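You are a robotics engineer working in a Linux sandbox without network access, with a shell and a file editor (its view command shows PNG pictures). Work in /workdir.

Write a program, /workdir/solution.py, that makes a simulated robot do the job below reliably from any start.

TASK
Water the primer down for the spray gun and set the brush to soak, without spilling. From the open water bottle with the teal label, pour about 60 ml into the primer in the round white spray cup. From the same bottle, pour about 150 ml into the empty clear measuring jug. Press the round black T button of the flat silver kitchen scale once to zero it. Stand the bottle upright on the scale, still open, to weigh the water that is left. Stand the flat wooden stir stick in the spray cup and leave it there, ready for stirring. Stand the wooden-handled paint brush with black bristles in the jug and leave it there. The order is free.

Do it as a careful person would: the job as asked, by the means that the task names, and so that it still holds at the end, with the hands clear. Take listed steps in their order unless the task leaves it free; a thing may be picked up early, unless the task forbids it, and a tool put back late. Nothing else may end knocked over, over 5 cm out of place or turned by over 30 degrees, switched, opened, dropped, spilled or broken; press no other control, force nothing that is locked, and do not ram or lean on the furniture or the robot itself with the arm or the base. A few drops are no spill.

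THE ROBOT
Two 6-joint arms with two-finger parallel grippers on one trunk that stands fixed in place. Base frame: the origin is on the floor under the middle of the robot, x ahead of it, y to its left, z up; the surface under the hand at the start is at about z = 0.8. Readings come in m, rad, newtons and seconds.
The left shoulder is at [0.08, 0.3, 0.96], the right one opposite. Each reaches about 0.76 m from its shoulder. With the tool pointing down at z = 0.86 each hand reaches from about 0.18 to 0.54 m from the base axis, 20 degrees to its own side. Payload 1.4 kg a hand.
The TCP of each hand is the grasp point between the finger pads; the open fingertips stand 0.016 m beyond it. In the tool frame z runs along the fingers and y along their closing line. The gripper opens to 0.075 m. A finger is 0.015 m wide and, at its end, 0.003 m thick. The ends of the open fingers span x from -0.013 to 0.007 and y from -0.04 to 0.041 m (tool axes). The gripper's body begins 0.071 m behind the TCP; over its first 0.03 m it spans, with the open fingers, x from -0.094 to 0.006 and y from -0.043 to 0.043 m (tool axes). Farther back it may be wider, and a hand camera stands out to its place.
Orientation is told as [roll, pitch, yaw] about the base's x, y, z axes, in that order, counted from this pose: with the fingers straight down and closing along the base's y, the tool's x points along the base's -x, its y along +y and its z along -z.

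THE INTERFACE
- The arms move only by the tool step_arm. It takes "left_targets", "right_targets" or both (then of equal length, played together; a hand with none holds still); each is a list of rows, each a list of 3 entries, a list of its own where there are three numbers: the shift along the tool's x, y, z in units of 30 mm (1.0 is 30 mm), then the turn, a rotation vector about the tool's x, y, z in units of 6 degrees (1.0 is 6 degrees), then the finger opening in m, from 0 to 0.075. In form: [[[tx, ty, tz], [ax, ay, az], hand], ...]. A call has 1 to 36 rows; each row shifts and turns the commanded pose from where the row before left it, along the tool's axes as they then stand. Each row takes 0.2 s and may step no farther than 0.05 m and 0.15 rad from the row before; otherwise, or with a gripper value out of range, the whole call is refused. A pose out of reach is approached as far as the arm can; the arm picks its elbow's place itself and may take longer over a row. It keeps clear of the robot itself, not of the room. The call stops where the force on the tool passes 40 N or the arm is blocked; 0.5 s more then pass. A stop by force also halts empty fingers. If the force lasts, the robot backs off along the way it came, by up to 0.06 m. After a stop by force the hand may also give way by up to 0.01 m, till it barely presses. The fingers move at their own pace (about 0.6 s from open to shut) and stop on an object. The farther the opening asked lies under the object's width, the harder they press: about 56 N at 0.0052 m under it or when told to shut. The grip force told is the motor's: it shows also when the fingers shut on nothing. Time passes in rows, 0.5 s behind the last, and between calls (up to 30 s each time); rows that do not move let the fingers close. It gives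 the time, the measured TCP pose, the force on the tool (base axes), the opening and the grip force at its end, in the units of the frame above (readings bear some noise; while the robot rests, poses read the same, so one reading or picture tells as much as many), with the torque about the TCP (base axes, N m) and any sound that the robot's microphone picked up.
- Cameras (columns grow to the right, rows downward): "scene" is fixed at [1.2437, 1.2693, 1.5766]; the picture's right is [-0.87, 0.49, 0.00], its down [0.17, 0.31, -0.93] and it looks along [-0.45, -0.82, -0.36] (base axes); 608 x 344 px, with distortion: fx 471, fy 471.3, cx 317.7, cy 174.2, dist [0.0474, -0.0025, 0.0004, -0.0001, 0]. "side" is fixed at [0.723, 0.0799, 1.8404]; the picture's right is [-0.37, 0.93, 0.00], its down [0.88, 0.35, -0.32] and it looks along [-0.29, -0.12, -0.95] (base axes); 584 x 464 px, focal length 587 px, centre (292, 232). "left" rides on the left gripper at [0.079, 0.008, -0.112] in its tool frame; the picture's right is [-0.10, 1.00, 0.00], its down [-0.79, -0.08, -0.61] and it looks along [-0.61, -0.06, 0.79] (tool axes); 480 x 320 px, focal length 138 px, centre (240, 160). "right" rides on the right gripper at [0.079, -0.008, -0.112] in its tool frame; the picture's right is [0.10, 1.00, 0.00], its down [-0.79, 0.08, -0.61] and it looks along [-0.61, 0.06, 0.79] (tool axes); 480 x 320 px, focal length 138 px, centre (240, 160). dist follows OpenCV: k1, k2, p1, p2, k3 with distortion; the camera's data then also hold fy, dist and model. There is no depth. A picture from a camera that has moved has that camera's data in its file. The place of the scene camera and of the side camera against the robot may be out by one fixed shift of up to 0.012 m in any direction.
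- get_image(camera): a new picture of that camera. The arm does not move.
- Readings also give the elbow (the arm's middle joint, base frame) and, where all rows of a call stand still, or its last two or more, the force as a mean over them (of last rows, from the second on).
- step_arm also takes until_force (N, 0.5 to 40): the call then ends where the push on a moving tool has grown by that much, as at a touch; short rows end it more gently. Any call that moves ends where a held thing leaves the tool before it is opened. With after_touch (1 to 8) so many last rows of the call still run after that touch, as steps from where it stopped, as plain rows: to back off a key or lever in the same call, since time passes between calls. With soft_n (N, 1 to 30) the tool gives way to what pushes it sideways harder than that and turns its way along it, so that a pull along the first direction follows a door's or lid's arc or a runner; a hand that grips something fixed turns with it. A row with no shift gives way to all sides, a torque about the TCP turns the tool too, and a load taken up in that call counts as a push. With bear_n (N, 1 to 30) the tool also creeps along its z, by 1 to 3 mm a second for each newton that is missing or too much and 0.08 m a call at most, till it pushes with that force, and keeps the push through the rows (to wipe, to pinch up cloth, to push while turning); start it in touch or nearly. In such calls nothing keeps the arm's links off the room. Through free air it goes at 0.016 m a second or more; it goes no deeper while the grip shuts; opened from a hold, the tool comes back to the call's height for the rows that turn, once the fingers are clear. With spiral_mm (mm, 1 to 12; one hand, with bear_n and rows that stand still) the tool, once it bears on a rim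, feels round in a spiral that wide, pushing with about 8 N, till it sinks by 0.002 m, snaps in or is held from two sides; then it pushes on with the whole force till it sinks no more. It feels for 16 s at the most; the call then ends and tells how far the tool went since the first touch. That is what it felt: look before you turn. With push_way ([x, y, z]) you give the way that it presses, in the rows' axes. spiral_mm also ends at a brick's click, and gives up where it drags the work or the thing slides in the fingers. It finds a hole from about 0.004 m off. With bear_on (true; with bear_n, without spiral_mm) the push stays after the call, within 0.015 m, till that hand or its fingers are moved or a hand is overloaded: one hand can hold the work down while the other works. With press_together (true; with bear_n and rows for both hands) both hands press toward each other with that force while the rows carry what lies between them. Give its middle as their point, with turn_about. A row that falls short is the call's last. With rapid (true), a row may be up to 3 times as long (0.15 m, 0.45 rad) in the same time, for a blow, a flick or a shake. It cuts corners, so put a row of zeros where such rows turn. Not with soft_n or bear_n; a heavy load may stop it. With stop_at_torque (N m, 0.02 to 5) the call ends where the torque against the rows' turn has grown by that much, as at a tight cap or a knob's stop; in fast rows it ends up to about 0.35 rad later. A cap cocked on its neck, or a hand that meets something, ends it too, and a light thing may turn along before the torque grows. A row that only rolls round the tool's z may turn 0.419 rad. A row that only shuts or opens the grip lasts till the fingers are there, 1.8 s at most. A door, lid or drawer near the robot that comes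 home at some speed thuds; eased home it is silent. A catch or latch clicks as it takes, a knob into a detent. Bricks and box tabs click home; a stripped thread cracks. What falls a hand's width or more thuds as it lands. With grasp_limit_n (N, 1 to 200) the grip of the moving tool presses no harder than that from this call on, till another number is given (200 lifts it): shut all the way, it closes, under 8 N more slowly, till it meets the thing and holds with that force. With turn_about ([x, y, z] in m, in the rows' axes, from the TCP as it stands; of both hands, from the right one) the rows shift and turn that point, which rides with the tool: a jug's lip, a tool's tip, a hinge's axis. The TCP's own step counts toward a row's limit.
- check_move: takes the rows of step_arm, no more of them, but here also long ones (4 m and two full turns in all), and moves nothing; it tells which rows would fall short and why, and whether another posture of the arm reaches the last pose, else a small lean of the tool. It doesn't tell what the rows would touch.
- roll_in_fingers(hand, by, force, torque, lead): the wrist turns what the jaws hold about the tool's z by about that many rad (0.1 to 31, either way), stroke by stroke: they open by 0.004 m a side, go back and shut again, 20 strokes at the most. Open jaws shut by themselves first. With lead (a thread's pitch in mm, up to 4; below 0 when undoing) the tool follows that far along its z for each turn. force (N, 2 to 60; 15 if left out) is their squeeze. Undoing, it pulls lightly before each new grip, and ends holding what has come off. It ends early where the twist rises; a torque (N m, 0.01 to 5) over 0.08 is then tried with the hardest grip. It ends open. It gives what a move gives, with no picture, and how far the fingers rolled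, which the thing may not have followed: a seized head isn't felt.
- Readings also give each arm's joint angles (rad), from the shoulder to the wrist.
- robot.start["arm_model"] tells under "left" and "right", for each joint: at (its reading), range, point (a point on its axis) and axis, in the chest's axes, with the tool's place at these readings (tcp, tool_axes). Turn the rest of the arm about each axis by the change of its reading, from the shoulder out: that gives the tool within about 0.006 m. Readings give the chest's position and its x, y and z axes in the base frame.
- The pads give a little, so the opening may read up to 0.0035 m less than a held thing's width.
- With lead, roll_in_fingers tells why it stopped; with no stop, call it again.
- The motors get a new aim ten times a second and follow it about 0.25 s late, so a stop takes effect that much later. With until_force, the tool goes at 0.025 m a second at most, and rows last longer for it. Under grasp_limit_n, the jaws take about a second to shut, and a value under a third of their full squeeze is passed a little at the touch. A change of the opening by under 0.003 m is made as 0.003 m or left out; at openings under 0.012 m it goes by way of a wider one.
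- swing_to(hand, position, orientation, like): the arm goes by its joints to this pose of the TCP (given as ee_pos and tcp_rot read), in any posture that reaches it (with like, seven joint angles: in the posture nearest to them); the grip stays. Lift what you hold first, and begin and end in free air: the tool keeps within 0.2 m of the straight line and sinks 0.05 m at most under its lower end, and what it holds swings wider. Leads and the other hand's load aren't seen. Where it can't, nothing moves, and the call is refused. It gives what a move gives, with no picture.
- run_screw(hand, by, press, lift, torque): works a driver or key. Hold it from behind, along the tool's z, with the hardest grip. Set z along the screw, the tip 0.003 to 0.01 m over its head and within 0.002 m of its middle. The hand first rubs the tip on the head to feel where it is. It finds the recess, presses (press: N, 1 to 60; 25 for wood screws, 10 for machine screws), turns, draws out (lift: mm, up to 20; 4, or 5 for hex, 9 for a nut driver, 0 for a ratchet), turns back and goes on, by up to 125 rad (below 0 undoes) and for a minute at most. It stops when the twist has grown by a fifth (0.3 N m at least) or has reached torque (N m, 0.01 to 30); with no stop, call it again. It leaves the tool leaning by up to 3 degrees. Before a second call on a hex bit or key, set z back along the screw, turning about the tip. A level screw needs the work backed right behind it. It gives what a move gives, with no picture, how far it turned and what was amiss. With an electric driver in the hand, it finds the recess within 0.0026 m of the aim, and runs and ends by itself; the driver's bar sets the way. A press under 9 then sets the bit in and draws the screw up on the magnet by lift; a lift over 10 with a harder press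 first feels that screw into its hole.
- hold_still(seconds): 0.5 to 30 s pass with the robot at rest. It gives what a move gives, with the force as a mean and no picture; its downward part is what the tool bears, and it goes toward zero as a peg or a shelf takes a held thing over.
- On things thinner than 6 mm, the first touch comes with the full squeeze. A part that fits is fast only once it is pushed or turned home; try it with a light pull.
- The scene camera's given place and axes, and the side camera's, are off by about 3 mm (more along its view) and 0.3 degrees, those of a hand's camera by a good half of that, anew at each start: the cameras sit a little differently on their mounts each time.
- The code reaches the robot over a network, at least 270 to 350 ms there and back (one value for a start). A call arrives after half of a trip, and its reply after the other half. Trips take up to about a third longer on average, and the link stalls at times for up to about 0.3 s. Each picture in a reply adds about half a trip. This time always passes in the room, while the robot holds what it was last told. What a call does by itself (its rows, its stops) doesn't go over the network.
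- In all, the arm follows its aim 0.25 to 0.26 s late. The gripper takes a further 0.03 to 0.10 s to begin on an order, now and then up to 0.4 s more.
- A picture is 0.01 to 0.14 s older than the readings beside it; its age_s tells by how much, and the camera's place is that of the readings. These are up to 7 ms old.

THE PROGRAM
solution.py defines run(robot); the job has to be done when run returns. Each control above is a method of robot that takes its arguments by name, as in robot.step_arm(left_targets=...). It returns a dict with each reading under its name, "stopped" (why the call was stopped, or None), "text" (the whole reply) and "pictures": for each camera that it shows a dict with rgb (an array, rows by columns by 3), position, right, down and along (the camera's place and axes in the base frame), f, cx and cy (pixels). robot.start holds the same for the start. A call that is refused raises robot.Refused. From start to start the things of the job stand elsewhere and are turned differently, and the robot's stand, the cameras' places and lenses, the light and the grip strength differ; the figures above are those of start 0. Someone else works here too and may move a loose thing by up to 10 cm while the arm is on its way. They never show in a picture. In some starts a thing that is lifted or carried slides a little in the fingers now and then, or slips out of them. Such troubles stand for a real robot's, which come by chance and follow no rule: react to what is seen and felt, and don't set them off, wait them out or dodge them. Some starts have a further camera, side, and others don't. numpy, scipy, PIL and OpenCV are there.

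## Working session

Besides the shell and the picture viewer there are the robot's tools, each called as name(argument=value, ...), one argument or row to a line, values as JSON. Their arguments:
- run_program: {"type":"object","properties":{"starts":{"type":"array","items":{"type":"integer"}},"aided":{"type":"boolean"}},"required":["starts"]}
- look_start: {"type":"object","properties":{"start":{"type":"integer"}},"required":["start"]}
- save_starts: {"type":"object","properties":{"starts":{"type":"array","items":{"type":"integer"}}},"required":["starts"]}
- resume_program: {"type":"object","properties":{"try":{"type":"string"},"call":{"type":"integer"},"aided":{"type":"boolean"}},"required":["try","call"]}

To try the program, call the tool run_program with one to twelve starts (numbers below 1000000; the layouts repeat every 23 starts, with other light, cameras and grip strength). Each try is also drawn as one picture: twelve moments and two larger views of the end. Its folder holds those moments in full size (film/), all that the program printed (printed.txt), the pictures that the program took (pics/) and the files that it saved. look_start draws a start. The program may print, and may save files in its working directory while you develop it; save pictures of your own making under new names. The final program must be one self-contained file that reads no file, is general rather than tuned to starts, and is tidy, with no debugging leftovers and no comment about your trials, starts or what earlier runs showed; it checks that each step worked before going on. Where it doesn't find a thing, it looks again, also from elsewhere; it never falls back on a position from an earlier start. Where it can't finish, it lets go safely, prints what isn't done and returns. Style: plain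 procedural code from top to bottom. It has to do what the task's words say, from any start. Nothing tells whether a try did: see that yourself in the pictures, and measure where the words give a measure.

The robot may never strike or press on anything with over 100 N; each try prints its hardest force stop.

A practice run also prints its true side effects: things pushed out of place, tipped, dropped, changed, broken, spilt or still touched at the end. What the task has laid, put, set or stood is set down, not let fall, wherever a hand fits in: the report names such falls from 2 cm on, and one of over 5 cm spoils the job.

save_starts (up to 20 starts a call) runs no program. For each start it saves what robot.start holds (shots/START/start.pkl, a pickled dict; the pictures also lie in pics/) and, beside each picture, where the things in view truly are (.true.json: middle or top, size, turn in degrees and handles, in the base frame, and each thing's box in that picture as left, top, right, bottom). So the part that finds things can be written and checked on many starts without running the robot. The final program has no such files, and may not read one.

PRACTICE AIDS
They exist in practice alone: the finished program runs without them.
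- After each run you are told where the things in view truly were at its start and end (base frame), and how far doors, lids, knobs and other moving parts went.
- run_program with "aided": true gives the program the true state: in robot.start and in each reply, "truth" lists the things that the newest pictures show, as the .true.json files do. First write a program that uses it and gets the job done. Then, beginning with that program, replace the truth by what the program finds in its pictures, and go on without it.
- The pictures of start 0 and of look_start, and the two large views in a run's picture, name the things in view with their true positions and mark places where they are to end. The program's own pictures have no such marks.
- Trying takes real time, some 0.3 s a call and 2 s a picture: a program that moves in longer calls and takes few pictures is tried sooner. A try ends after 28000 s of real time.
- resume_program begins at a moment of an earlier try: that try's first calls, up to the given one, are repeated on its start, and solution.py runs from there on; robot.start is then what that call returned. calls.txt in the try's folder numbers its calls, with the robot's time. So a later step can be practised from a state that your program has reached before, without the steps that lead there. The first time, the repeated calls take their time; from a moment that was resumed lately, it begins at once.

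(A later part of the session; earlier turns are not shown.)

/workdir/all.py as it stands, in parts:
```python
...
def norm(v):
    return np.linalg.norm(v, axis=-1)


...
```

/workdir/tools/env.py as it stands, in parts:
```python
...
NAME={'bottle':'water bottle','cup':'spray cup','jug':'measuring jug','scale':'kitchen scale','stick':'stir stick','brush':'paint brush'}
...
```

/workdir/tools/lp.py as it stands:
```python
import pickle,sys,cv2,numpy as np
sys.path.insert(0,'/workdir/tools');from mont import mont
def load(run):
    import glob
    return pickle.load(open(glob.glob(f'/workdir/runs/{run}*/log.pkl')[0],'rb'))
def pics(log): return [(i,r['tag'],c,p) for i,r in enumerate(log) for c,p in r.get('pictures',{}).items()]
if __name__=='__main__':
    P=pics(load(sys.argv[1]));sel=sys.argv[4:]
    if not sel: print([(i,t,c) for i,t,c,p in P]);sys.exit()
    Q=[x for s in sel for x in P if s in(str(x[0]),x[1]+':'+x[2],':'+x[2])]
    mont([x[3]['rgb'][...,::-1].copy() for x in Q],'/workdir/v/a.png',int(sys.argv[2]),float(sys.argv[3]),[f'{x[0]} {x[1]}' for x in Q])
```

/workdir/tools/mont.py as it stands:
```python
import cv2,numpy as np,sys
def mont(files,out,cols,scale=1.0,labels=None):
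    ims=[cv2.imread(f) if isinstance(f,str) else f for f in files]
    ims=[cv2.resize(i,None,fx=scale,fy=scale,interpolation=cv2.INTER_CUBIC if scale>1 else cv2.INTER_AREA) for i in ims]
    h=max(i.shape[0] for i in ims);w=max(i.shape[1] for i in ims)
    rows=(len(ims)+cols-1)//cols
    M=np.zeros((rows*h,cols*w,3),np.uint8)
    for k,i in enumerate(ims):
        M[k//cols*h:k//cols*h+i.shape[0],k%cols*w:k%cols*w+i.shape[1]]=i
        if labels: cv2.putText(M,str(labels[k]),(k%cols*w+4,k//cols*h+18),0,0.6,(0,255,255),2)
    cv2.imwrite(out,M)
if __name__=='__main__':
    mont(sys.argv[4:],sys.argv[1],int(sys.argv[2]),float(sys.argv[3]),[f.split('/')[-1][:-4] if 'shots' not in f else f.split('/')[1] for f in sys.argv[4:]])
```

```bash
cd /workdir && cat > tools/y5.py <<'E'
from env import *
L=load(sys.argv[1]);n=NAME[sys.argv[2]];p=None
for i,r in enumerate(L):
    t=r['tr'].get(n)
    if t and (p is None or norm(np.subtract(t['centre'],p['centre']))>.0015 or abs(t['yaw']-p['yaw'])>1.5): print(i,r['tag'],r['t'],t['centre'],t['yaw'],t.get('handles'));p=t
E
python tools/y5.py 050_start4815 jug; sed -n '/> stand_in brush/,/jug is not seen/p' runs/050_start4815/out.txt | grep -v "fit brush" | head -50 | cut -c1-160
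```

```text
0 start 0.0 [0.483, -0.216, 0.872] 5.0 [[0.563, -0.209, 0.88]]
196 swing_to 670.9 [0.478, -0.241, 0.872] 47.0 [[0.533, -0.182, 0.88]]
> stand_in brush jug #206 t=696.6 real=1673
 > take_flat brush jug #206 t=696.6 real=1673
  plan [-0.065 -0.08   0.027  0.1  ] cost 9646.25
  plan [-0.079  0.14   1.287  0.215] cost 11.95
  plan [ 0.033 -0.35   0.276 -1.404  0.     0.169] cost 4916.82
  plan [ 0.033  0.35   0.271 -0.268  0.003  0.071] cost 5169.62
  plan [ 0.033 -0.053  0.21  -0.175  0.    -0.001] cost 0.24
  plan [ 0.033  0.209  0.217 -1.211  0.011  0.024] cost 2596.36
  > pick right brush #206 t=696.6 real=1677
     r #206 n=12 at [ 0.284 -0.356  0.876] err [ 1  1 -2] [0.4 0.1 0.1] op 0.068 0.0 F [-0.3, 0.0, 0.7]
   survey sca 0.81/61[ 1 14] bot 0.62/121[-2  5] cup 0.64/64[5 9] jug 0.19/71 bru 0.35/43[ 2 12] 
   reg right208 q=0.43 [-1  5  0] [-0.1  0.2 -0.3]
   cal right None [-5 10  1] [-1.2 -1.  -0.9] q=0.43
     r #209 n=6 at [ 0.286 -0.358  0.841] err [-1  1 -2] [0.3 0.1 0.1] op 0.068 0.1 F [0.7, 0.4, 1.5]
   reg right210 q=0.46 [ 2  3 -1] [-0.3  0.2 -0. ]
   cal right None [-3 14  0] [-1.1 -1.3 -0.9] q=0.46
     r #211 n=7 at [ 0.289 -0.356  0.809] err [0 0 6] [-0.   0.2  0. ] op 0.0678 0.1 F [-1.8, 1.9, 9.7]
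     r #212 n=1 at [ 0.289 -0.356  0.811] err [ 0 -2  6] [-0.6  0.1 -0.2] op 0.0507 36.7 F [-1.8, 1.2, 10.6]
     r #213 n=3 at [ 0.289 -0.356  0.811] err [ 0 -2  6] [-0.6  0.1 -0.2] op 0.0507 36.3 F [-1.2, 0.4, 10.1]
   plan [0. 0.] cost 0.00
     r #214 n=3 at [ 0.289 -0.356  0.814] err [ 0 -2  3] [-0.6  0.1 -0.1] op 0.0507 36.8 F [3.5, -0.3, 0.4]
     r #215 n=10 at [ 0.289 -0.356  0.866] err [-2  0  1] [-0.   0.5 -0.2] op 0.0507 36.6 F [1.4, 0.6, -3.8]
  > lay right #217 t=729.2 real=1711
   plan bent cost 1.15
     r #218 n=39 at [ 0.284 -0.356  0.862] err [-6  1 -2] [0.2 1.3 0.1] op 0.0507 37.0 F [-0.3, 1.2, 0.8]
     r #219 n=10 at [ 0.287 -0.356  0.814] err [-3 -1  3] [-0.4  0.5  0.1] op 0.0507 36.7 F [-1.8, -0.5, 7.7]
     r #220 n=5 at [ 0.287 -0.356  0.814] err [-3 -1  3] [-0.5  0.5  0.1] op 0.0507 36.9 F [-1.3, -0.2, 8.4]
     r #221 n=1 at [ 0.287 -0.356  0.814] err [-3  1  4] [ 0.2  0.4 -0.1] op 0.0685 0.1 F [-0.5, 1.2, 1.1]
     r #222 n=8 at [ 0.283 -0.356  0.874] err [-2  0  2] [-0.   0.1 -0. ] op 0.0687 0.0 F [-1.9, 1.7, -2.8]
  plan [-0.065 -0.08   0.021  0.1  ] cost 11279.24
  plan [-0.079  0.191  1.247  0.173] cost 0.72
  > pick right brush #223 t=749.6 real=1736
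   plan bent cost 0.63
     r #223 n=16 at [ 0.413 -0.371  0.875] err [-2  1  0] [-0.1  0.5  0.1] op 0.0449 0.1 F [-9.7, 1.5, -1.2]
   survey sca 0.83/61[ 1 14] bot 0.62/121[-2  5] cup 0.65/64[5 9] jug 0.15/71 bru 0.34/44[ 7 10] 
   reg right225 q=0.49 [-3 -6 -1] [ 0.9 -0.7  0.2]
   cal right None [-6  8  2] [-1.6 -0.3 -1.3] q=0.49
     r #226 n=6 at [ 0.396 -0.373  0.84 ] err [-1  0 -2] [-0.2 -0.1  0.3] op 0.0449 0.1 F [5.4, -1.1, -0.3]
   reg right227 q=0.47 [ 1 -3 -2] [0.2 0.  0.2]
   cal right None [-6  5  0] [-1.5 -0.2 -1.5] q=0.47
     r #228 n=7 at [ 0.391 -0.375  0.809] err [2 0 7] [-0.2 -0.4  0. ] op 0.0449 0.1 F [4.3, -0.4, 8.7]
     r #229 n=1 at [ 0.391 -0.375  0.809] err [2 1 7] [ 0.1 -0.4  0.1] op 0.0303 36.5 F [4.1, 0.4, 6.8]
     r #230 n=3 at [ 0.391 -0.375  0.809] err [2 1 7] [ 0.1 -0.4  0.1] op 0.0303 36.7 F [1.3, -0.6, 6.6]
   plan [0. 0.] cost 0.00
     r #231 n=3 at [ 0.392 -0.375  0.814] err [0 1 4] [ 0.2 -0.3  0.1] op 0.0303 36.3 F [-1.5, 0.6, -0.5]
     r #232 n=10 at [ 0.393 -0.375  0.866] err [ 1  1 -2] [-0.1 -0.1  0.2] op 0.0303 36.5 F [0.0, 0.3, -2.0]
 plan [1.246 0.208] cost 0.90
 plan bent cost 0.93
   r #235 n=49 at [ 0.483 -0.174  1.171] err [ 1  0 -4] [-0.5  0.8 -0.4] op 0.0303 36.4 F [3.6, -2.7, 2.5]
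 survey sca 0.82/61[ 1 14] bot 0.62/121[-2  5] cup 0.59/64[5 9] jug 0.21/71 
```

```bash
cd /workdir; ls; ls dev; wc -l src/*; cat mk.sh; cat dev/tail.py
```

```text
__pycache__
all.py
dev
mk.sh
pics
runs
shots
solution.py
src
start0
tools
v
__pycache__
cam.py
ctl.py
exp_dip.py
kin.py
noside
reg.py
tail.py
   79 src/a_head.py
  155 src/b_arm.py
  312 src/c_see.py
  124 src/d_reg.py
  128 src/e_find.py
  165 src/f_plan.py
  672 src/g_task.py
 1635 total
#!/bin/sh
cd /workdir
if [ "$1" = final ]; then cat src/*.py > solution.py; else cat src/*.py dev/tail.py > solution.py; fi
python -m py_compile solution.py && wc -l solution.py


# ================= development logging only =================
import pickle as _pk, os as _os, time as _time, traceback as _tb, copy as _copy
_NAME={'bottle':'water bottle','cup':'spray cup','jug':'measuring jug','scale':'kitchen scale','stick':'stir stick','brush':'paint brush'}
_L=[];_TR={};_O=open('out.txt','w');_T0=_time.time();_D=[0]
np.set_printoptions(linewidth=200,suppress=True,precision=3)
def _say(*a): print(' '*_D[0]+' '.join(str(x) for x in a),file=_O,flush=True)
def _snap(): return _copy.deepcopy({k:v for k,v in S.items() if k not in('robot','reference','last')})
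class _Robot:
    Refused=Exception
    def __init__(s,r):
        s.r=r;s.Refused=r.Refused;s.start=r.start
        if _os.path.exists('/workdir/dev/noside'): s.start={**r.start,'pictures':{k:v for k,v in r.start['pictures'].items() if k!='side'}}
        s.note('start',{},r.start)
    def note(s,k,kw,r):
        for t in r.get('truth',[]): _TR[t['name']]=t
        _L.append({**r,'tag':k,'kw':{a:b for a,b in kw.items() if 'targets' not in a},'S':_snap(),'read':{a:b for a,b in S.get('last',r).items() if a not in('pictures','truth')},'tr':dict(_TR)})
        x=[l for l in r['text'].split('\n') if l and not l.startswith(('t:','left_','right_','chest','left joints allow','right joints allow','taken'))]
        if x and k!='start': _say('!',len(_L)-1,x)
        return r
    def __getattr__(s,k): return lambda **kw:s.note(k,kw,getattr(s.r,k)(**kw))
def _mm(v): return (np.asarray(v)*1e3).round().astype(int)
def _wrap(name,after=None,indent=False):
    f=globals()[name]
    def g(*a,**k):
        if indent: _say(f'> {name}',*[x if isinstance(x,str) else round(x,3) for x in a if isinstance(x,(str,float))],f'#{len(_L)} t={S.get("last",{}).get("t")} real={_time.time()-_T0:.0f}');_D[0]+=1
        try: r=f(*a,**k)
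        except Trouble as e:
            if indent: _say('TROUBLE',e)
            raise
        finally:
            if indent: _D[0]-=1
        if after: after(r,*a,**k)
        return r
    globals()[name]=g
def _cen(name,P): return carry(P,[(0,0,{'bottle':.1,'cup':.06,'jug':.073}.get(name) or THICK[name]/2)])[0]
def _fit(r,views,name,guess,spread,frame=None):
    if name=='all': _say(f'fit all q={r[1]:.2f}');return
    if _Q: _Q[-1].append((name,r));return
    o=f'fit {name} {"+".join(str(v["cam"]) for v in views)} q={r[1]:.2f} w={r[2]:.0f} moved {_mm(_cen(name,r[0])-_cen(name,guess))} {(untwist(inv(guess)@r[0])[3:]/DEG).round(1)}'
    t=_TR.get(_NAME[name])
    if t: o+=f' | vs truth {_mm(_cen(name,r[0])-t["centre"])} tilt {tilt_of(r[0])/DEG:.1f}/{t["tilt"]}'
    _say(o)
_Q=[]
_wrap('fit',_fit)
_survey=survey
def survey(views):
    _Q.append([])
    try: r=_survey(views)
    finally: F=_Q.pop()
    o='survey'
    for n in SURE:
        f=[x[1] for x in F if x[0]==n]
        if f:
            o+=f' {n[:3]} {f[0][1]:.2f}/{f[0][2]:.0f}'+(f'>{max(x[1] for x in f):.2f}' if len(f)>1 else '')
            t=_TR.get(_NAME[n])
            if t and n in S['things'] and n!='jug': o+=str(_mm(_cen(n,S['things'][n])-t['centre'])[:2])
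    _say(o,r or '');return r
def _v(r,camera,picture): r['cam']=f'{camera}{len(_L)-1}'
_wrap('view_of',_v)
_wrap('calibrate',lambda r,h,*a:_say('cal',h,r,_mm(S[h]['offset']),(S[h]['skew'][3:]/DEG).round(1),f'q={_R[0]:.2f}'))
_R=[0]
_wrap('settle',lambda r,v,*a:_say('settle',v.get('cam'),_mm(r[:3,3]),(untwist(r)[3:]/DEG).round(1)))
_wrap('register',lambda r,*a,**k:(_R.__setitem__(0,r[2]),_say('reg',a[0].get('cam'),f'q={r[2]:.2f}',_mm((r[0]-a[0]['T'])[:3,3]),(untwist(r[0]@inv(a[0]['T']))[3:]/DEG).round(1))))
_wrap('cheapest',lambda r,*a,**k:_say('plan',r[0].round(3) if len(r[0])<9 else 'bent',f'cost {r[1]:.2f}'))
def _fol(r,h,path,*a,**k):
    e=tool(h)@inv(target(h))
    _say(f'  {h[0]} #{len(_L)-1} n={len(path)} at',target(h)[:3,3].round(3),'err',_mm(tool(h)[:3,3]-target(h)[:3,3]),(untwist(e)[3:]/DEG).round(1),'op',opening(h),S['last'][h+'_gripper_force'],'F',S['last'][h+'_contact_force'])
_wrap('follow',_fol)
_wrap('read_display',lambda r,*a:_say('display',r))
_wrap('weigh',lambda r,*a:_say('WEIGH',S['grams'],S['poured'],'bias',round(S.get('bias',0)/DEG,2)))
_wrap('pour',lambda r,*a:_say('POURED',S['pouring']))
if _os.path.exists('/workdir/dev/dry'): zero_scale=share_water=lambda:None
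if _os.path.exists('/workdir/dev/wet'): stand_in=lambda *a:None
for _n in ('begin','zero_scale','read_scale','take_bottle','fetch_bottle','stand_bottle','pour','pick','take_flat','stand_in','park','recover','seek','lay','put_back','lookout'):
    if _n in globals(): _wrap(_n,indent=_n!='seek')
_run=run
def run(robot):
    try: _run(_Robot(robot));fixed_views()
    except Exception: _say(_tb.format_exc());print(_tb.format_exc()[-300:])
    finally:
        _say('END',S.get('poured'),S.get('grams'),'t',S['last']['t'],'real',round(_time.time()-_T0),'calls',len(_L));pass
        _pk.dump(_L,open('log.pkl','wb'))
def _restore(robot,name,i):
    import glob
    L=_pk.load(open(glob.glob(f'/workdir/runs/{name}*/log.pkl')[0],'rb'))
    r=next(r for r in L if r['tag']=='get_image');S.clear();S.update(_copy.deepcopy(r['S']));S['last']=r['read']
    c=list(r['pictures'])[0];b=view_of(c,r['pictures'][c])
    S.update(_copy.deepcopy(L[i]['S']));S.update(reference=b,robot=robot,last=robot.start);return L
if _os.path.exists('/workdir/dev/resume.py'): exec(open('/workdir/dev/resume.py').read())
```

```bash
cd /workdir; cat src/a_head.py src/b_arm.py
```

```text
"""Water the primer down, fill the jug, weigh the bottle, stand the stick and the brush.

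The things are found by fitting their known outlines to the pictures. The kitchen scale
measures the pours: the bottle is weighed before and after each one, and topped up from below.
Poses are 4 x 4 matrices in the base frame; a thing's own frame has its origin under its middle.
"""
import time

import cv2
import numpy as np
from scipy.ndimage import distance_transform_edt, gaussian_filter1d
from scipy.spatial.transform import Rotation

TABLE = 0.8
HANDS = ("left", "right")
DEG = np.pi / 180
UP = np.array([0, 0, 1.0])
S = {}  # what is known of the robot and the room during one run


class Trouble(Exception):
    """A step could not be done."""


# ---------------------------------------------------------------- poses

def stack(*parts):
    return np.stack(np.broadcast_arrays(*parts), -1).astype(float)


def shift(x=0.0, y=0.0, z=0.0):
    offset = stack(x, y, z)
    T = np.tile(np.eye(4), offset.shape[:-1] + (1, 1))
    T[..., :3, 3] = offset
    return T


def turn(x=0.0, y=0.0, z=0.0):
    vector = stack(x, y, z)
    T = np.tile(np.eye(4), vector.shape[:-1] + (1, 1))
    T[..., :3, :3] = Rotation.from_rotvec(vector.reshape(-1, 3)).as_matrix().reshape(vector.shape + (3,))
    return T


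def twist(d):
    """The pose for three shifts and a rotation vector."""
    d = np.moveaxis(np.asarray(d, float), -1, 0)
    return shift(*d[:3]) @ turn(*d[3:])


def untwist(T):
    return np.r_[T[:3, 3], Rotation.from_matrix(T[:3, :3]).as_rotvec()]


inv = np.linalg.inv


def norm(v):
    return np.linalg.norm(v, axis=-1)


def carry(T, points):
    """Points given in the frame T, in the frame that T is given in."""
    return np.asarray(points) @ np.swapaxes(T[..., :3, :3], -1, -2) + T[..., None, :3, 3]


def heading(T):
    return np.arctan2(T[1, 0], T[0, 0])


def aim(yaw, pitch):
    """The tool pointing towards yaw, pitch below the horizon, with its camera underneath."""
    return turn(z=yaw) @ turn(y=np.pi / 2 + np.asarray(pitch))


def between(A, B, parts):
    return A @ twist(np.multiply.outer(parts, untwist(inv(A) @ B)))




# ---------------------------------------------------------------- the arms

SHOULDER = {"left": (.06, .3, .96), "right": (.06, -.3, .96)}
OFFSET, UPPER, FORE, WRIST, CROOK = .02, .264, .2522, .0738, .2402
HUB = np.array([-.0427, 0, -.167])  # where the last two axes cross, in the tool's frame
LOW = np.array([-2.5, -1.536, .24, -1.536, -1.536, -2.059])
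HIGH = np.array([2.5, 2.059, 3.054, 1.536, 1.536, 2.059])
STIFFNESS = np.array([80, 78, 85, 10, 10, 10])  # N m per rad
FRICTION = np.array([4, 13, 10, 12, 6, 5]) / 1000  # how far each joint trails its command
DOWN = np.diag([-1.0, 1, -1, 1])
WIDE, TIP = .075, .016


def links(hand, q):
    """The frames of upper arm, forearm, wrist and tool at these joint angles."""
    pan, lift, elbow, bend, side, roll = np.moveaxis(q, -1, 0)
    upper = shift(*SHOULDER[hand]) @ turn(z=pan) @ shift(x=OFFSET) @ turn(y=lift)
    fore = upper @ shift(z=UPPER) @ turn(y=elbow - CROOK)
    wrist = fore @ shift(z=FORE) @ turn(y=bend + CROOK)
    return upper, fore, wrist, wrist @ shift(z=WRIST) @ turn(x=-side) @ turn(z=roll) @ shift(*-HUB)


def solve(hand, T):
    """The joint angles for a tool pose; beyond reach the elbow's falls below its range."""
    hub = T[..., :3, 3] + T[..., :3, :3] @ HUB - SHOULDER[hand]
    pan = np.arctan2(hub[..., 1], hub[..., 0])
    axes = turn(z=-pan) @ T
    slope = (np.arctan2(axes[..., 0, 2], axes[..., 2, 2]) + 1) % (2 * np.pi) - 1
    axes = turn(y=-slope) @ axes
    out = np.hypot(hub[..., 0], hub[..., 1]) - OFFSET - WRIST * np.sin(slope)
    up = hub[..., 2] - WRIST * np.cos(slope)
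    cosine = (out ** 2 + up ** 2 - UPPER ** 2 - FORE ** 2) / (2 * UPPER * FORE)
    elbow = np.arccos(np.clip(cosine, -1, 1))
    lift = np.arctan2(out, up) - np.arctan2(FORE * np.sin(elbow), UPPER + FORE * np.cos(elbow))
    return stack(pan, lift, elbow + CROOK - np.maximum(cosine - 1, 0), slope - lift - elbow - CROOK,
                 np.arctan2(axes[..., 1, 2], axes[..., 2, 2]), np.arctan2(-axes[..., 0, 1], axes[..., 0, 0]))


def reading(hand):
    T = shift(*S["last"][hand + "_ee_pos"])
    T[:3, :3] = Rotation.from_euler("xyz", S["last"][hand + "_tcp_rot"]).as_matrix()
    return T @ DOWN


def tool(hand, q=None):
    """Where the tool really is, now or at the motors' angles q, by what the cameras have shown."""
    q = solve(hand, reading(hand)) if q is None else q
    return shift(*S[hand]["offset"]) @ links(hand, q + S[hand]["skew"])[-1]


def target(hand):
    return tool(hand, S[hand]["q"])


def angles(hand, T):
    return solve(hand, shift(*-S[hand]["offset"]) @ T) - S[hand]["skew"]


def opening(hand):
    return S["last"][hand + "_opening"]


def beads(start, end, radius, count):
    """A row of spheres, each as x, y, z and radius."""
    return np.c_[np.linspace(start, end, count), np.full(count, radius)]


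def placed(T, spheres):
    centres = carry(T, spheres[:, :3])
    return np.concatenate([centres, np.broadcast_to(spheres[:, 3:], centres.shape[:-1] + (1,))], -1)


def gripper(gap):
    """Spheres that fill the fingers, their rack, the motor and the camera."""
    parts = [beads((-.043, 0, -.1), (-.043, 0, -.17), .031, 3), beads((0, 0, -.12), (.07, 0, -.12), .013, 4),
             beads((.084, -.008, -.12), (.084, .008, -.12), .018, 2)]
    for side in (-1, 0, 1):
        parts.append(beads((-.08, .03 * side, -.072), (-.008, .03 * side, -.072), .017, 4))
    for side in (-1, 1):
        corner = side * (gap / 2 + .023)
        parts.append(beads((-.085, corner, -.054), (.006, corner, -.054), .007, 4))
        for part, count in ((.04, 3), (.2, 3), (.4, 4), (.62, 4), (.88, 4)):
            radius = .003 + .011 * part
            y, z = side * (gap / 2 + radius), TIP - .071 * part
            parts.append(beads((-.012 - .088 * part + radius, y, z), (.008 - radius, y, z), radius, count))
    return np.vstack(parts)


def body(hand, T, gap):
    """Spheres that fill an arm whose tool is at T."""
    upper, fore, wrist, _ = links(hand, solve(hand, T))
    return np.concatenate([
        placed(upper, beads((0, 0, 0), (0, 0, UPPER), .04, 6)),
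        placed(fore, beads((-.055, 0, .02), (0, 0, FORE), .044, 6)),
        placed(wrist, beads((0, 0, WRIST), (-.075, 0, WRIST), .042, 3)),
        placed(T, gripper(gap))], -2)


def lead(hand, q):
    """How far the command has to be ahead of the joints, for their friction and the load's sag."""
    arm = S[hand]
    centre = arm["grip"] @ (0, 0, .07, 1)
    heights = links(hand, q + 1e-4 * np.eye(7)[:, :6])[-1][:, 2] @ centre
    return arm["way"] * FRICTION + (heights[:6] - heights[6]) / 1e-4 * arm["load"] / STIFFNESS


def adopt(hand):
    """Take the arm's command to be where it stands."""
    arm = S[hand]
    arm["q"] = solve(hand, reading(hand))
    arm["command"] = links(hand, arm["q"] + lead(hand, arm["q"]))[-1]


def follow(hand, path, gap=None, load=None, **options):
    """Play joint angles, one row each, while the load borne changes evenly to the one given."""
    arm, rows = S[hand], []
    if (path < LOW - .02).any() or (path > HIGH + .02).any():
        raise Trouble("the arm cannot reach there")
    arm["gap"] = arm["gap"] if gap is None else gap
    loads = np.linspace(arm["load"], arm["load"] if load is None else load, len(path) + 1)[1:]
    for q, arm["load"] in zip(path, loads):
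        arm["way"] = np.clip(arm["way"] + np.clip((q - arm["q"]) / .003, -.7, .7), -1, 1)
        arm["q"] = q
        step = untwist(inv(arm["command"]) @ links(hand, np.clip(q + lead(hand, q), LOW + .003, HIGH - .003))[-1])
        count = int(max(norm(step[:3]) / .048, norm(step[3:]) / .145)) + 1
        step /= count
        arm["command"] = arm["command"] @ np.linalg.matrix_power(twist(step), count)
        rows += count * [[(step[:3] / .03).tolist(), (step[3:] / (6 * DEG)).tolist(), float(arm["gap"])]]
    for first in range(0, len(rows), 36):
        S["last"] = S["robot"].step_arm(**{hand + "_targets": rows[first:first + 36]}, **options)
        if S["last"]["stopped"]:
            if "left the tool" in S["last"]["stopped"]:
                arm.update(holds=None, load=0.0)
            adopt(hand)
            raise Trouble("the arm was stopped: " + S["last"]["stopped"])


def paced(hand, path, speed):
    """Rows along a path of joint angles, easing in and out; speed is in metres per row."""
    steps = np.diff(links(hand, path)[-1], axis=0)
    run = np.r_[0, np.cumsum(np.maximum(norm(steps[:, :3, 3]), .3 * norm(steps[:, :3, :3]).max(1)) + 1e-9)]
    part = np.linspace(0, 1, int(1.5 * run[-1] / speed) + 4)[1:]
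    return stack(*(np.interp(run[-1] * part ** 2 * (3 - 2 * part), run, joint) for joint in path.T))


def glide(hand, goal, speed=.015, **options):
    """Move the tool in a straight line."""
    line = between(target(hand), goal, np.linspace(0, 1, 20))
    follow(hand, paced(hand, angles(hand, line), speed), **options)


def stay(hand, rows, **options):
    follow(hand, np.tile(S[hand]["q"], (rows, 1)), **options)
```

```bash
cd /workdir; cat src/c_see.py src/d_reg.py
```

```text
# ---------------------------------------------------------------- the things' shapes

# Round things as (height, radius), flat ones as (place along the length, half width).
PROFILE = {
    "bottle": np.array([[0, .026], [.008, .0305], [.04, .0305], [.058, .028], [.076, .0305], [.125, .0305],
                        [.14, .030], [.155, .0268], [.17, .0195], [.181, .013], [.199, .013]]),
    "cup": np.array([[0, .048], [.006, .058], [.016, .0635], [.032, .0655], [.055, .0635], [.075, .058],
                     [.092, .050], [.105, .040], [.11, .038], [.119, .038]]),
    "jug": np.array([[0, .047], [.004, .049], [.145, .059]]),
    "stick": np.array([[-.1525, .014], [-.125, .014], [-.09, .0105], [-.055, .014], [.017, .014], [.1525, .014]]),
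    "brush": np.array([[-.11, .005], [-.1, .0125], [-.08, .015], [-.06, .013], [-.035, .0095], [-.02, .012],
                       [0, .02], [.014, .0245], [.052, .0255], [.11, .0255]]),
}
ROUND = ("bottle", "cup", "jug")
THICK = {"stick": .0035, "brush": .016, "scale": .018}
LABEL = (.075, .12)
CUP_MOUTH = .031
DISPLAY, BUTTON, PAN = (0, -.086, .018), (.055, -.086, .020), (0, .018, .018)


def edge(points, look, gap=.006):
    """Probes along a line: place, direction, inward direction, and how the inside differs.

    look weighs (brighter, warmer, greener, any contrast); seen from above, the inside is on the left.
    """
    points = np.asarray(points, float)
    run = np.r_[0, np.cumsum(norm(np.diff(points, axis=0)))]
    knots = np.linspace(0, run[-1], max(2, round(run[-1] / gap)) + 1)
    ends = stack(*(np.interp(knots, run, axis) for axis in points.T))
    way = np.diff(ends, axis=0)
    inward = np.cross(UP, way)
    return np.c_[(ends[1:] + ends[:-1]) / 2, way, inward, np.tile(look, (len(way), 1))]


def ring(radius, z, look, x=0, y=0, arc=(0, 2 * np.pi), gap=.005):
    a = np.linspace(*arc, 60)
    return edge(stack(x + radius * np.cos(a), y + radius * np.sin(a), z), look, gap=gap)


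def box(x, y, half_x, half_y, z, look, gap=.006):
    corners = np.array([[-1, -1], [1, -1], [1, 1], [-1, 1], [-1, -1]]) * (half_x, half_y) + (x, y)
    return np.vstack([edge(stack(*corners[i:i + 2].T, z), look, gap=gap) for i in range(4)])


def flanks(profile, z, look):
    """Both long sides of a stretch of a flat thing."""
    x, half = profile.T
    return np.vstack([edge(stack(x, -half, z), look), edge(stack(x, half, z)[::-1], look)])


def silhouette(profile, eye, low, high, look):
    """The outline of a round thing between two heights, seen from eye in its own frame."""
    z = np.arange(low + .002, high, .004)
    below, radius, above = (np.interp(z + dz, *profile.T) for dz in (-.002, 0, .002))
    slope = (above - below) / .004
    cosine = (radius + slope * (eye[2] - z)) / (np.hypot(*eye[:2]) + 1e-9)
    probes = []
    for side in (-1, 1):
        a = np.arctan2(eye[1], eye[0]) + side * np.arccos(np.clip(cosine, -1, 1))
        place = stack(radius * np.cos(a), radius * np.sin(a), z)
        inward = stack(-np.cos(a), -np.sin(a), slope)
        way = np.cross(inward, place - eye)
        way *= ((np.gradient(place, axis=0) * way).sum(1) / norm(way) ** 2)[:, None]
        probes.append(np.c_[place, way, inward * .004, np.tile(look, (len(z), 1))][abs(cosine) < .98])
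    return np.vstack(probes)


def flat_outline(name):
    profile, z = PROFILE.get(name), THICK[name]
    if name == "stick":
        bare, white = np.array([.4, 0, 0, .6]), np.array([.7, -.3, 0, 0])
        if holder(name):  # in the air, it may be darker than what is behind it
            bare = white = np.array([0, 0, 0, 1])
        parts = [flanks(profile[:5], z, bare), flanks(profile[4:], z, white),
                 edge([(.1525, -.014, z), (.1525, .014, z)], 2 * white, gap=.004),
                 edge([(.017, .014, z), (.017, -.014, z)], (0, -1.5, 0, 0), gap=.004),
                 edge([(-.1525, .014, z), (-.1525, -.014, z)], 2 * bare, gap=.004)]
    elif name == "brush":
        z = .011
        parts = [flanks(profile[:8], z, (0, .2, 0, .8)), flanks(profile[7:9], z, (0, -.3, 0, .7)),
                 flanks(profile[8:], z, (-1, 0, 0, 0)),
                 edge([(.11, -.025, z), (.11, .025, z)], (-1, 0, 0, 0)),
                 edge([(.052, .025, z), (.052, -.025, z)], (-1, 0, 0, 0)),
                 edge([(.014, .024, z), (.014, -.024, z)], (0, -1.5, 0, 0))]
    else:
        sides = box(0, 0, .085, .11, z, (0, 0, 0, .6), gap=.01)
        parts = [sides[(abs(sides[:, 0]) < .07) | (abs(sides[:, 1]) < .095)],
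                 box(*DISPLAY[:2], .03, .012, z, (0, 0, 1, 0)),
                 ring(.009, z + .001, (-1.5, 0, 0, 0), *BUTTON[:2], gap=.004)]
    return np.vstack(parts)


def round_outline(name, eye):
    """The edges of a round thing as they show from eye, in its own frame."""
    profile, near = PROFILE[name], np.arctan2(eye[1], eye[0])
    steep = np.clip(2 * eye[2] / norm(eye) - 1.1, 0, .5)  # some edges show well only from above

    def front(half):
        return near - half, near + half

    def back(half):
        return near + np.pi - half, near + np.pi + half

    if name == "cup":
        white = (.5, -.3, 0, .2)
        parts = [ring(CUP_MOUTH, .119, (-1.2 * steep, 0, 0, .4)), ring(.038, .119, white, arc=back(1.4)),
                 ring(.0635, .013, white, arc=front(.95)), silhouette(profile + (0, .0007), eye, 0, .119, white)]
    elif name == "jug":  # the more of its walls one looks through, the darker and greyer the bench is
        half, water = np.arccos(.99 / max(14 * norm(eye[:2]) / abs(eye[2]), 1)), .003 + S["poured"]["jug"] / 8000
        parts = [ring(.059, .145, (steep, 0, 0, .5), arc=front(half)),
                 ring(.059, .145, (-steep, 0, 0, .5), arc=back(np.pi - half)),
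                 ring(.049, .003, (-.6, 0, 0, .3), arc=front(half)),
                 ring(.0475, water, (.4, -.7, 0, .3), arc=back(np.pi - half)),
                 silhouette(profile + (0, .0007), eye, .004, .145, (-.4, -.2, 0, .5))]
    else:
        teal, clear = (0, -1.3, .4, .3), (-.2, -.3, 0, .5)
        if norm(eye) < .5:  # from close by, the glancing light eats the outermost rim
            profile = profile - (0, .0018)
        parts = [silhouette(profile, eye, *LABEL, teal), silhouette(profile, eye, .004, LABEL[0], clear),
                 silhouette(profile, eye, LABEL[1], .199, clear), ring(.013, .199, (0, 0, 0, .7), gap=.004),
                 ring(.028, .003, clear, arc=front(1.4))]
        for z, way in zip(LABEL, (1, -1)):
            band = ring(.0305, z, teal, arc=front(1.2))
            band[:, 6:9] = (0, 0, .004 * way)
            parts.append(band)
    return np.vstack(parts)


def outline(name, eye):
    """The edges of a thing in its own frame, or those of all that stands about in the base frame."""
    if name != "all":
        return round_outline(name, eye) if name in ROUND else flat_outline(name)
    parts = [(T, outline(thing, carry(inv(T), [eye])[0])) for thing, T in S["things"].items() if not holder(thing)]
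    return np.vstack([np.c_[carry(T, probes[:, :3]), probes[:, 3:9] @ np.kron(np.eye(2), T[:3, :3].T), probes[:, 9:]]
                      for T, probes in parts])


# ---------------------------------------------------------------- pictures

def blur(image, sigma):
    return cv2.GaussianBlur(image, (0, 0), sigma)


def pixels(view, points, T=None):
    """Where points show in a picture; those behind the camera land far outside it."""
    T = view["T"] if T is None else T
    x, y, z = np.moveaxis((points - T[:3, 3]) @ T[:3, :3], -1, 0)
    x, y = x / np.maximum(z, 1e-4), y / np.maximum(z, 1e-4)
    if "dist" in view:
        k1, k2, p1, p2, k3 = view["dist"]
        r2 = np.minimum(x * x + y * y, 2)
        k = 1 + r2 * (k1 + r2 * (k2 + r2 * k3))
        x, y = x * k + 2 * p1 * x * y + p2 * (r2 + 2 * x * x), y * k + p1 * (r2 + 2 * y * y) + 2 * p2 * x * y
    uv = stack(view["f"] * x + view["cx"] - .5, view.get("fy", view["f"]) * y + view["cy"] - .5)
    return np.clip(uv, -9999, 9999)


def sample(image, uv):
    """The image's values at the pixels uv (rows by columns by 2), zero outside it."""
    return cv2.remap(image, np.ascontiguousarray(uv, np.float32), None, cv2.INTER_LINEAR)


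def in_picture(view, uv):
    rows, columns = view["rgb"].shape[:2]
    return (uv[..., 0] > 1) & (uv[..., 0] < columns - 2) & (uv[..., 1] > 1) & (uv[..., 1] < rows - 2)


def contrasts(rgb, sigma=.9):
    """Locally normalised gradients: of brightness, warmth and greenness, and one without sign."""
    r, g, b = np.moveaxis(blur(np.log(rgb.astype(np.float32) + 10), sigma), -1, 0)
    fields, unsigned = [], 0
    for channel, weight in (((r + g + b) / 3, .8), (r - b, .5), (g - (r + b) / 2, 0)):
        gy, gx = np.gradient(channel)
        power = gx * gx + gy * gy
        size = np.sqrt(.6 * power + blur(power, 3) + 2 * np.median(power[power > 0]))
        gx, gy = gx / size, gy / size
        fields += [gx, gy]
        unsigned = unsigned + weight * np.stack([gx * gx - gy * gy, 2 * gx * gy])
    return np.dstack(fields + list(unsigned))


def wanted(normal, look):
    """The weights of the contrast fields for edges with these inward normals and looks."""
    x, y = normal[..., 0], normal[..., 1]
    return np.repeat(look, 2, -1) * stack(x, y, x, y, x, y, x * x - y * y, 2 * x * y)


def hidden(view, points):
    """Which points lie behind the robot or what it holds."""
    spheres = np.vstack([view["robot"], *view["loads"]])
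    centre, radius = spheres[:, :3] - view["T"][:3, 3], spheres[:, 3]
    rays = points - view["T"][:3, 3]
    along = rays @ centre.T / norm(rays)[:, None]
    across = norm(centre) ** 2 - along ** 2
    return ((across < (radius + .002) ** 2) & (along > .03) & (along < norm(rays)[:, None])).any(1)


def project(view, probes, T):
    """Where the probes of a thing at T show in a picture, their inward normals there, and their weights."""
    uv, ahead, inside = (pixels(view, carry(T, probes[:, :3] + d)) for d in (0, probes[:, 3:6], probes[:, 6:9]))
    length = norm(ahead - uv)
    normal = (ahead - uv)[..., ::-1] * (1, -1) / (length[..., None] + 1e-9)
    normal *= np.sign(((inside - uv) * normal).sum(-1, keepdims=True))
    return uv, normal, np.minimum(length / 4, 1)


def response(fields, uv, normal, look):
    """How well the contrast fields at the pixels uv show edges with these normals and looks."""
    return (np.dstack([sample(fields[..., i:i + 4].copy(), uv) for i in (0, 4)]) * wanted(normal, look)).sum(-1)


REACH, GRAIN = 30, .5  # how far and how finely, in pixels, an edge is sought across its line


def edge_scores(view, probes, T, frame):
    """For each visible probe: its score across the edge, its weight, and its motion with frame."""
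    if "contrasts" not in view:
        view["contrasts"] = contrasts(view["rgb"])
    place, (uv, normal, weight) = carry(T, probes[:, :3]), project(view, probes, T)
    weight *= in_picture(view, uv) & ~hidden(view, place)
    nudged = pixels(view, carry(frame @ twist(1e-4 * np.eye(6)) @ inv(frame), place))
    motion = ((nudged - uv) * normal).sum(-1).T / 1e-4
    across = uv[:, None] + np.arange(-REACH, REACH + GRAIN, GRAIN)[:, None] * normal[:, None]
    score = response(view["contrasts"], across, normal[:, None], probes[:, None, 9:]) * weight[:, None]
    seen = weight > 0
    return score[seen], (weight * abs(probes[:, 9:]).sum(1))[seen], motion[seen]


def fit(views, name, guess, spread, frame=None):
    """Move a thing from its guessed pose till its edges lie on those in the views.

    spread is how far the guess may be off, as shifts and turns of frame (the thing's own by default).
    Gives the pose, how well the edges match (up to about 1), and how much of them was in view.
    """
    frame = guess if frame is None else frame
    spread, rng = np.asarray(spread, float), np.random.default_rng(0)
    best, width = np.zeros(6), np.eye(6)
    for _ in range(3):
        moved = frame @ twist(best * spread)
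        T = moved @ inv(frame) @ guess
        parts = [edge_scores(v, outline(name, (inv(T) @ v["T"])[:3, 3]), T, moved) for v in views]
        score, weight, motion = (np.concatenate(p) for p in zip(*parts))
        if weight.sum() < 3:
            return guess, 0.0, 0.0
        motion, origin, index = motion * spread / GRAIN, best, np.arange(len(score))
        for _ in range(4):
            tries = np.vstack([best, rng.multivariate_normal(best, width, 1500)])
            offsets = (tries - origin) @ motion.T
            smooth = gaussian_filter1d(score, max(.5, .15 * np.median(offsets.std(0))), axis=1)
            column = np.clip(offsets + REACH / GRAIN, 0, score.shape[1] - 1.001)
            low, part = column.astype(int), column % 1
            match = (smooth[index, low] * (1 - part) + smooth[index, low + 1] * part).sum(1)
            order = np.argsort((tries ** 2).sum(1) / 2 - match)
            best = tries[order[:5]].mean(0)
            away = tries[order[:60]] - best
            width = away.T @ away / len(away) + 1e-5 * np.eye(6)
    return frame @ twist(best * spread) @ inv(frame) @ guess, match[order[0]] / weight.sum(), weight.sum()


CELL = .002
BENCH = stack(*np.meshgrid(np.arange(.16, 1.04, CELL), np.arange(-.66, .7, CELL)), TABLE)
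GRID, YAWS = BENCH[::2, ::2], np.arange(0, 360, 2.5) * DEG


def round_scores(view, name, allowed):
    """How well a round thing's outline matches a picture, for each allowed spot of the grid."""
    fields, total = contrasts(view["rgb"], 1.3), np.zeros((1,) + allowed.shape)
    x, y, z = np.moveaxis(view["T"][:3, 3] - GRID, -1, 0)
    bands = (np.hypot(x, y) / .04).round()  # from about the same distance, its outline is the same
    for band in np.unique(bands[allowed]):
        spots, probes = allowed & (bands == band), outline(name, np.array([.04 * band, 0, z[0, 0]]))
        uv, normal, weight = project(view, probes, shift(*GRID[spots].T) @ turn(z=np.arctan2(y, x)[spots]))
        total[0, spots] = (response(fields, uv, normal, probes[:, 9:]) * weight).sum(1) / (weight.sum(1) + 1)
    return total


def flat_scores(view, name):
    """How well a flat thing's outline matches a picture, for each yaw and each spot of the grid."""
    probes, margin, maps = flat_outline(name), 80, {}
    uv = pixels(view, BENCH + probes[0, 2] * UP)
    seen = cv2.erode(in_picture(view, uv).astype(np.uint8), np.ones((7, 7)))
    fields = np.pad(contrasts(sample(view["rgb"], uv), 1.2) * seen[..., None], [(margin, margin)] * 2 + [(0, 0)])
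    rows, columns = BENCH.shape[:2]
    total = np.zeros((len(YAWS),) + GRID.shape[:2], np.float32)
    for k, yaw in enumerate(YAWS):
        cells = (carry(turn(z=yaw), probes[:, :3]) / CELL).round().astype(int) + margin
        ways = ((np.arctan2(probes[:, 7], probes[:, 6]) + yaw) / (20 * DEG)).round() % 18
        for probe, (column, row, _), way in zip(probes, cells, ways):
            key = (way, *probe[9:])
            if key not in maps:
                normal = np.array([np.cos(way * 20 * DEG), np.sin(way * 20 * DEG)])
                maps[key] = fields @ wanted(normal, probe[9:]).astype(np.float32)
            total[k] += maps[key][row:row + rows:2, column:column + columns:2]
    return total


def candidates(view, name, count, allowed):
    """The likeliest poses of a thing on the allowed spots of the grid, from one picture."""
    total = round_scores(view, name, allowed) if name in ROUND else flat_scores(view, name)
    best, poses = np.where(allowed, total.max(0), -1e9), []
    for _ in range(count):
        row, column = np.unravel_index(best.argmax(), best.shape)
        poses.append(shift(*GRID[row, column]) @ turn(z=YAWS[total[:, row, column].argmax()]))
        best[max(row - 4, 0):row + 5, max(column - 4, 0):column + 5] = -1e9
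    return poses


def on_bench(name, size):
    """The spread of a thing that lies or stands level."""
    return (size, size, 0, 0, 0, 0 if name in ROUND else 6 * size)




# ---------------------------------------------------------------- setting the cameras right

def view_of(camera, picture):
    """A picture with its camera's corrected pose and the robot as it stands."""
    T = shift(*picture["position"])
    T[:3, :3] = Rotation.from_matrix(stack(picture["right"], picture["down"], picture["along"])).as_matrix()
    correction = tool(camera) @ inv(reading(camera)) if camera in HANDS else S["fixed"][camera]
    robot = np.vstack([body(hand, tool(hand), opening(hand)) for hand in HANDS])
    loads = [placed(tool(hand), load_of(hand)) for hand in HANDS if S[hand]["holds"]]
    return {**picture, "T": correction @ T, "robot": robot, "loads": loads}


def look(camera):
    return view_of(camera, S["robot"].get_image(camera=camera)["pictures"][camera])


def flatten(view, T):
    """The bench's brightness as a camera at T shows it, and where that is of use."""
    grey = view["rgb"].astype(np.float32).mean(2)
    if "plain" not in view:
        rows, columns = np.mgrid[2:len(grey):4, 2:len(grey.T):4]
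        far = 3 * stack((columns - view["cx"]) / view["f"], (rows - view["cy"]) / view["f"], 1)
        free = ~hidden(view, carry(view["T"], far.reshape(-1, 3))).reshape(rows.shape)
        free = cv2.erode(cv2.resize(free.astype(np.uint8), grey.shape[::-1]), np.ones((9, 9)))
        lit = (grey > np.median(grey) / 3) & (grey < 252)
        view["plain"] = cv2.erode(free * lit, np.ones((3, 3)), borderValue=0)
    uv, depth = pixels(view, BENCH, T), (BENCH - T[:3, 3]) @ T[:3, 2]
    sharp = depth ** 2 < .008 * view["f"] * (T[2, 3] - TABLE)
    return sample(blur(np.log(grey + 8), .5), uv), (sample(view["plain"], uv) * sharp).astype(np.float32)


def pattern(brightness, use, sigma):
    """The bench's grain at one scale, evened out for contrast."""
    def mean(image, width):
        return blur(image * use, width) / (blur(use, width) + 1e-4)
    band = mean(brightness, sigma) - mean(brightness, 3 * sigma)
    return np.clip(band / np.sqrt(mean(band ** 2, 5 * sigma) + .006 ** 2), -1.6, 1.6) * use


def grain_at(grain, T, poses, points):
    """The grain at points of the bench, if the camera that was taken to be at T is really at these poses."""
    rays = carry(T @ inv(poses), points) - T[:3, 3]
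    spots = T[:2, 3] + rays[..., :2] * (TABLE - T[2, 3]) / np.minimum(rays[..., 2:], -1e-3)
    return sample(grain, (spots.reshape(-1, len(points), 2) - BENCH[0, 0, :2]) / CELL)


def register(view, pivot, reach, swing, mutual=False):
    """The poses of a picture's camera and of the reference's at which they show the bench alike, and how alike.

    The camera may be shifted by about reach and turned about pivot by about swing. So may the reference's
    if that is mutual: two pictures of a flat bench from different places agree only at their true tilts.
    """
    rng, views, count = np.random.default_rng(0), (view, S["reference"]), 12 if mutual else 6
    spread = np.resize(np.repeat([reach, swing], 3), count)
    nudge = np.diag(np.resize(np.repeat([.0005, .002], 3), count) / spread)
    best, match = np.zeros(count), 0.0

    def poses(d):
        return (shift(*pivot) @ twist((d * spread)[..., :6]) @ shift(*-pivot) @ view["T"],
                views[1]["T"] @ twist((d * spread)[..., 6:] if mutual else np.zeros(6)))

    for sigma in (3, 2, 1.2):
        taken = poses(best)
        maps = [flatten(*pair) for pair in zip(views, taken)]
        shared = BENCH[maps[0][1] * maps[1][1] > 0]
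        if len(shared) < 1500:
            return *taken, 0.0
        odds = 1 / norm(shared - taken[0][:3, 3])
        points = rng.choice(shared, min(len(shared) // 2, 8000), replace=False, p=odds / odds.sum())
        grains = [pattern(*pair, sigma) for pair in maps]

        def shown(d, number=None):
            return [grain_at(*three, points[:number]) for three in zip(grains, taken, poses(d))]

        starts, results = best[None], []
        if sigma == 3:
            starts = rng.normal(0, .7, (500 * count, count))
            starts = starts[np.argsort(-np.multiply(*shown(starts, 700)).sum(1))[:count]]
        for d in starts:
            for _ in range(80 if mutual and sigma < 3 else 10):
                seen, known = shown(d + np.vstack([np.zeros(count), nudge, -nudge]))
                miss = seen - known
                slope = (miss[1:-count] - miss[-count:]) / (2 * nudge.diagonal()[:, None])
                weighted = slope * (seen[0] * known[0] != 0) / (1 + (miss[0] / .7) ** 2) ** 2 * .12 / sigma ** 2
                d = d - np.linalg.solve(weighted @ slope.T + np.eye(count), 1.5 * weighted @ miss[0] + d)
            results.append((seen[0] @ known[0] / (norm(seen[0]) * norm(known[0]) + 1e-9), d))
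        match, best = max(results, key=lambda result: result[0])
    return *poses(best), match


def correct(view, correction):
    view.update(T=correction @ view["T"], robot=placed(correction, view["robot"]))
    return correction


def set_right(view, pivot, reach, swing, least):
    """Correct a picture's camera by the bench that it shows; gives the correction, or None if the match is poor."""
    camera, _, match = register(view, pivot, reach, swing)
    return correct(view, camera @ inv(view["T"])) if match > least else None


def settle(view, swing):
    """Correct a hand's picture from above by the known things that it shows; its turn may be off by swing."""
    if len(S["things"]) < 2:
        return
    middle = shift(*np.mean([T[:3, 3] for T in S["things"].values()], 0))
    for pivot, spread in ((view["T"], np.repeat([.01, swing], 3)), (middle, (.005, .005, .008, .02, .02, .01))):
        world, match, _ = fit([view], "all", np.eye(4), spread, pivot)
        if match > .3:
            correct(view, inv(world))


def calibrate(hand, view, read):
    """Learn from a hand's picture of the bench how its wrist and its place differ from the reading, read."""
    arm, q = S[hand], solve(hand, read)
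    T = tool(hand, q)
    correction = set_right(view, T[:3, 3], *((.007, .012, .3) if arm["sure"] else (.008, .07, .17)))
    if correction is not None:
        T = correction @ T
        bend, side, roll = Rotation.from_matrix((inv(links(hand, q)[1]) @ T)[:3, :3]).as_euler("YXZ")
        arm["skew"] = np.r_[q[:3], bend - CROOK, -side, roll] - q
        arm["offset"], arm["sure"] = (T - links(hand, q + arm["skew"])[-1])[:3, 3], True
```

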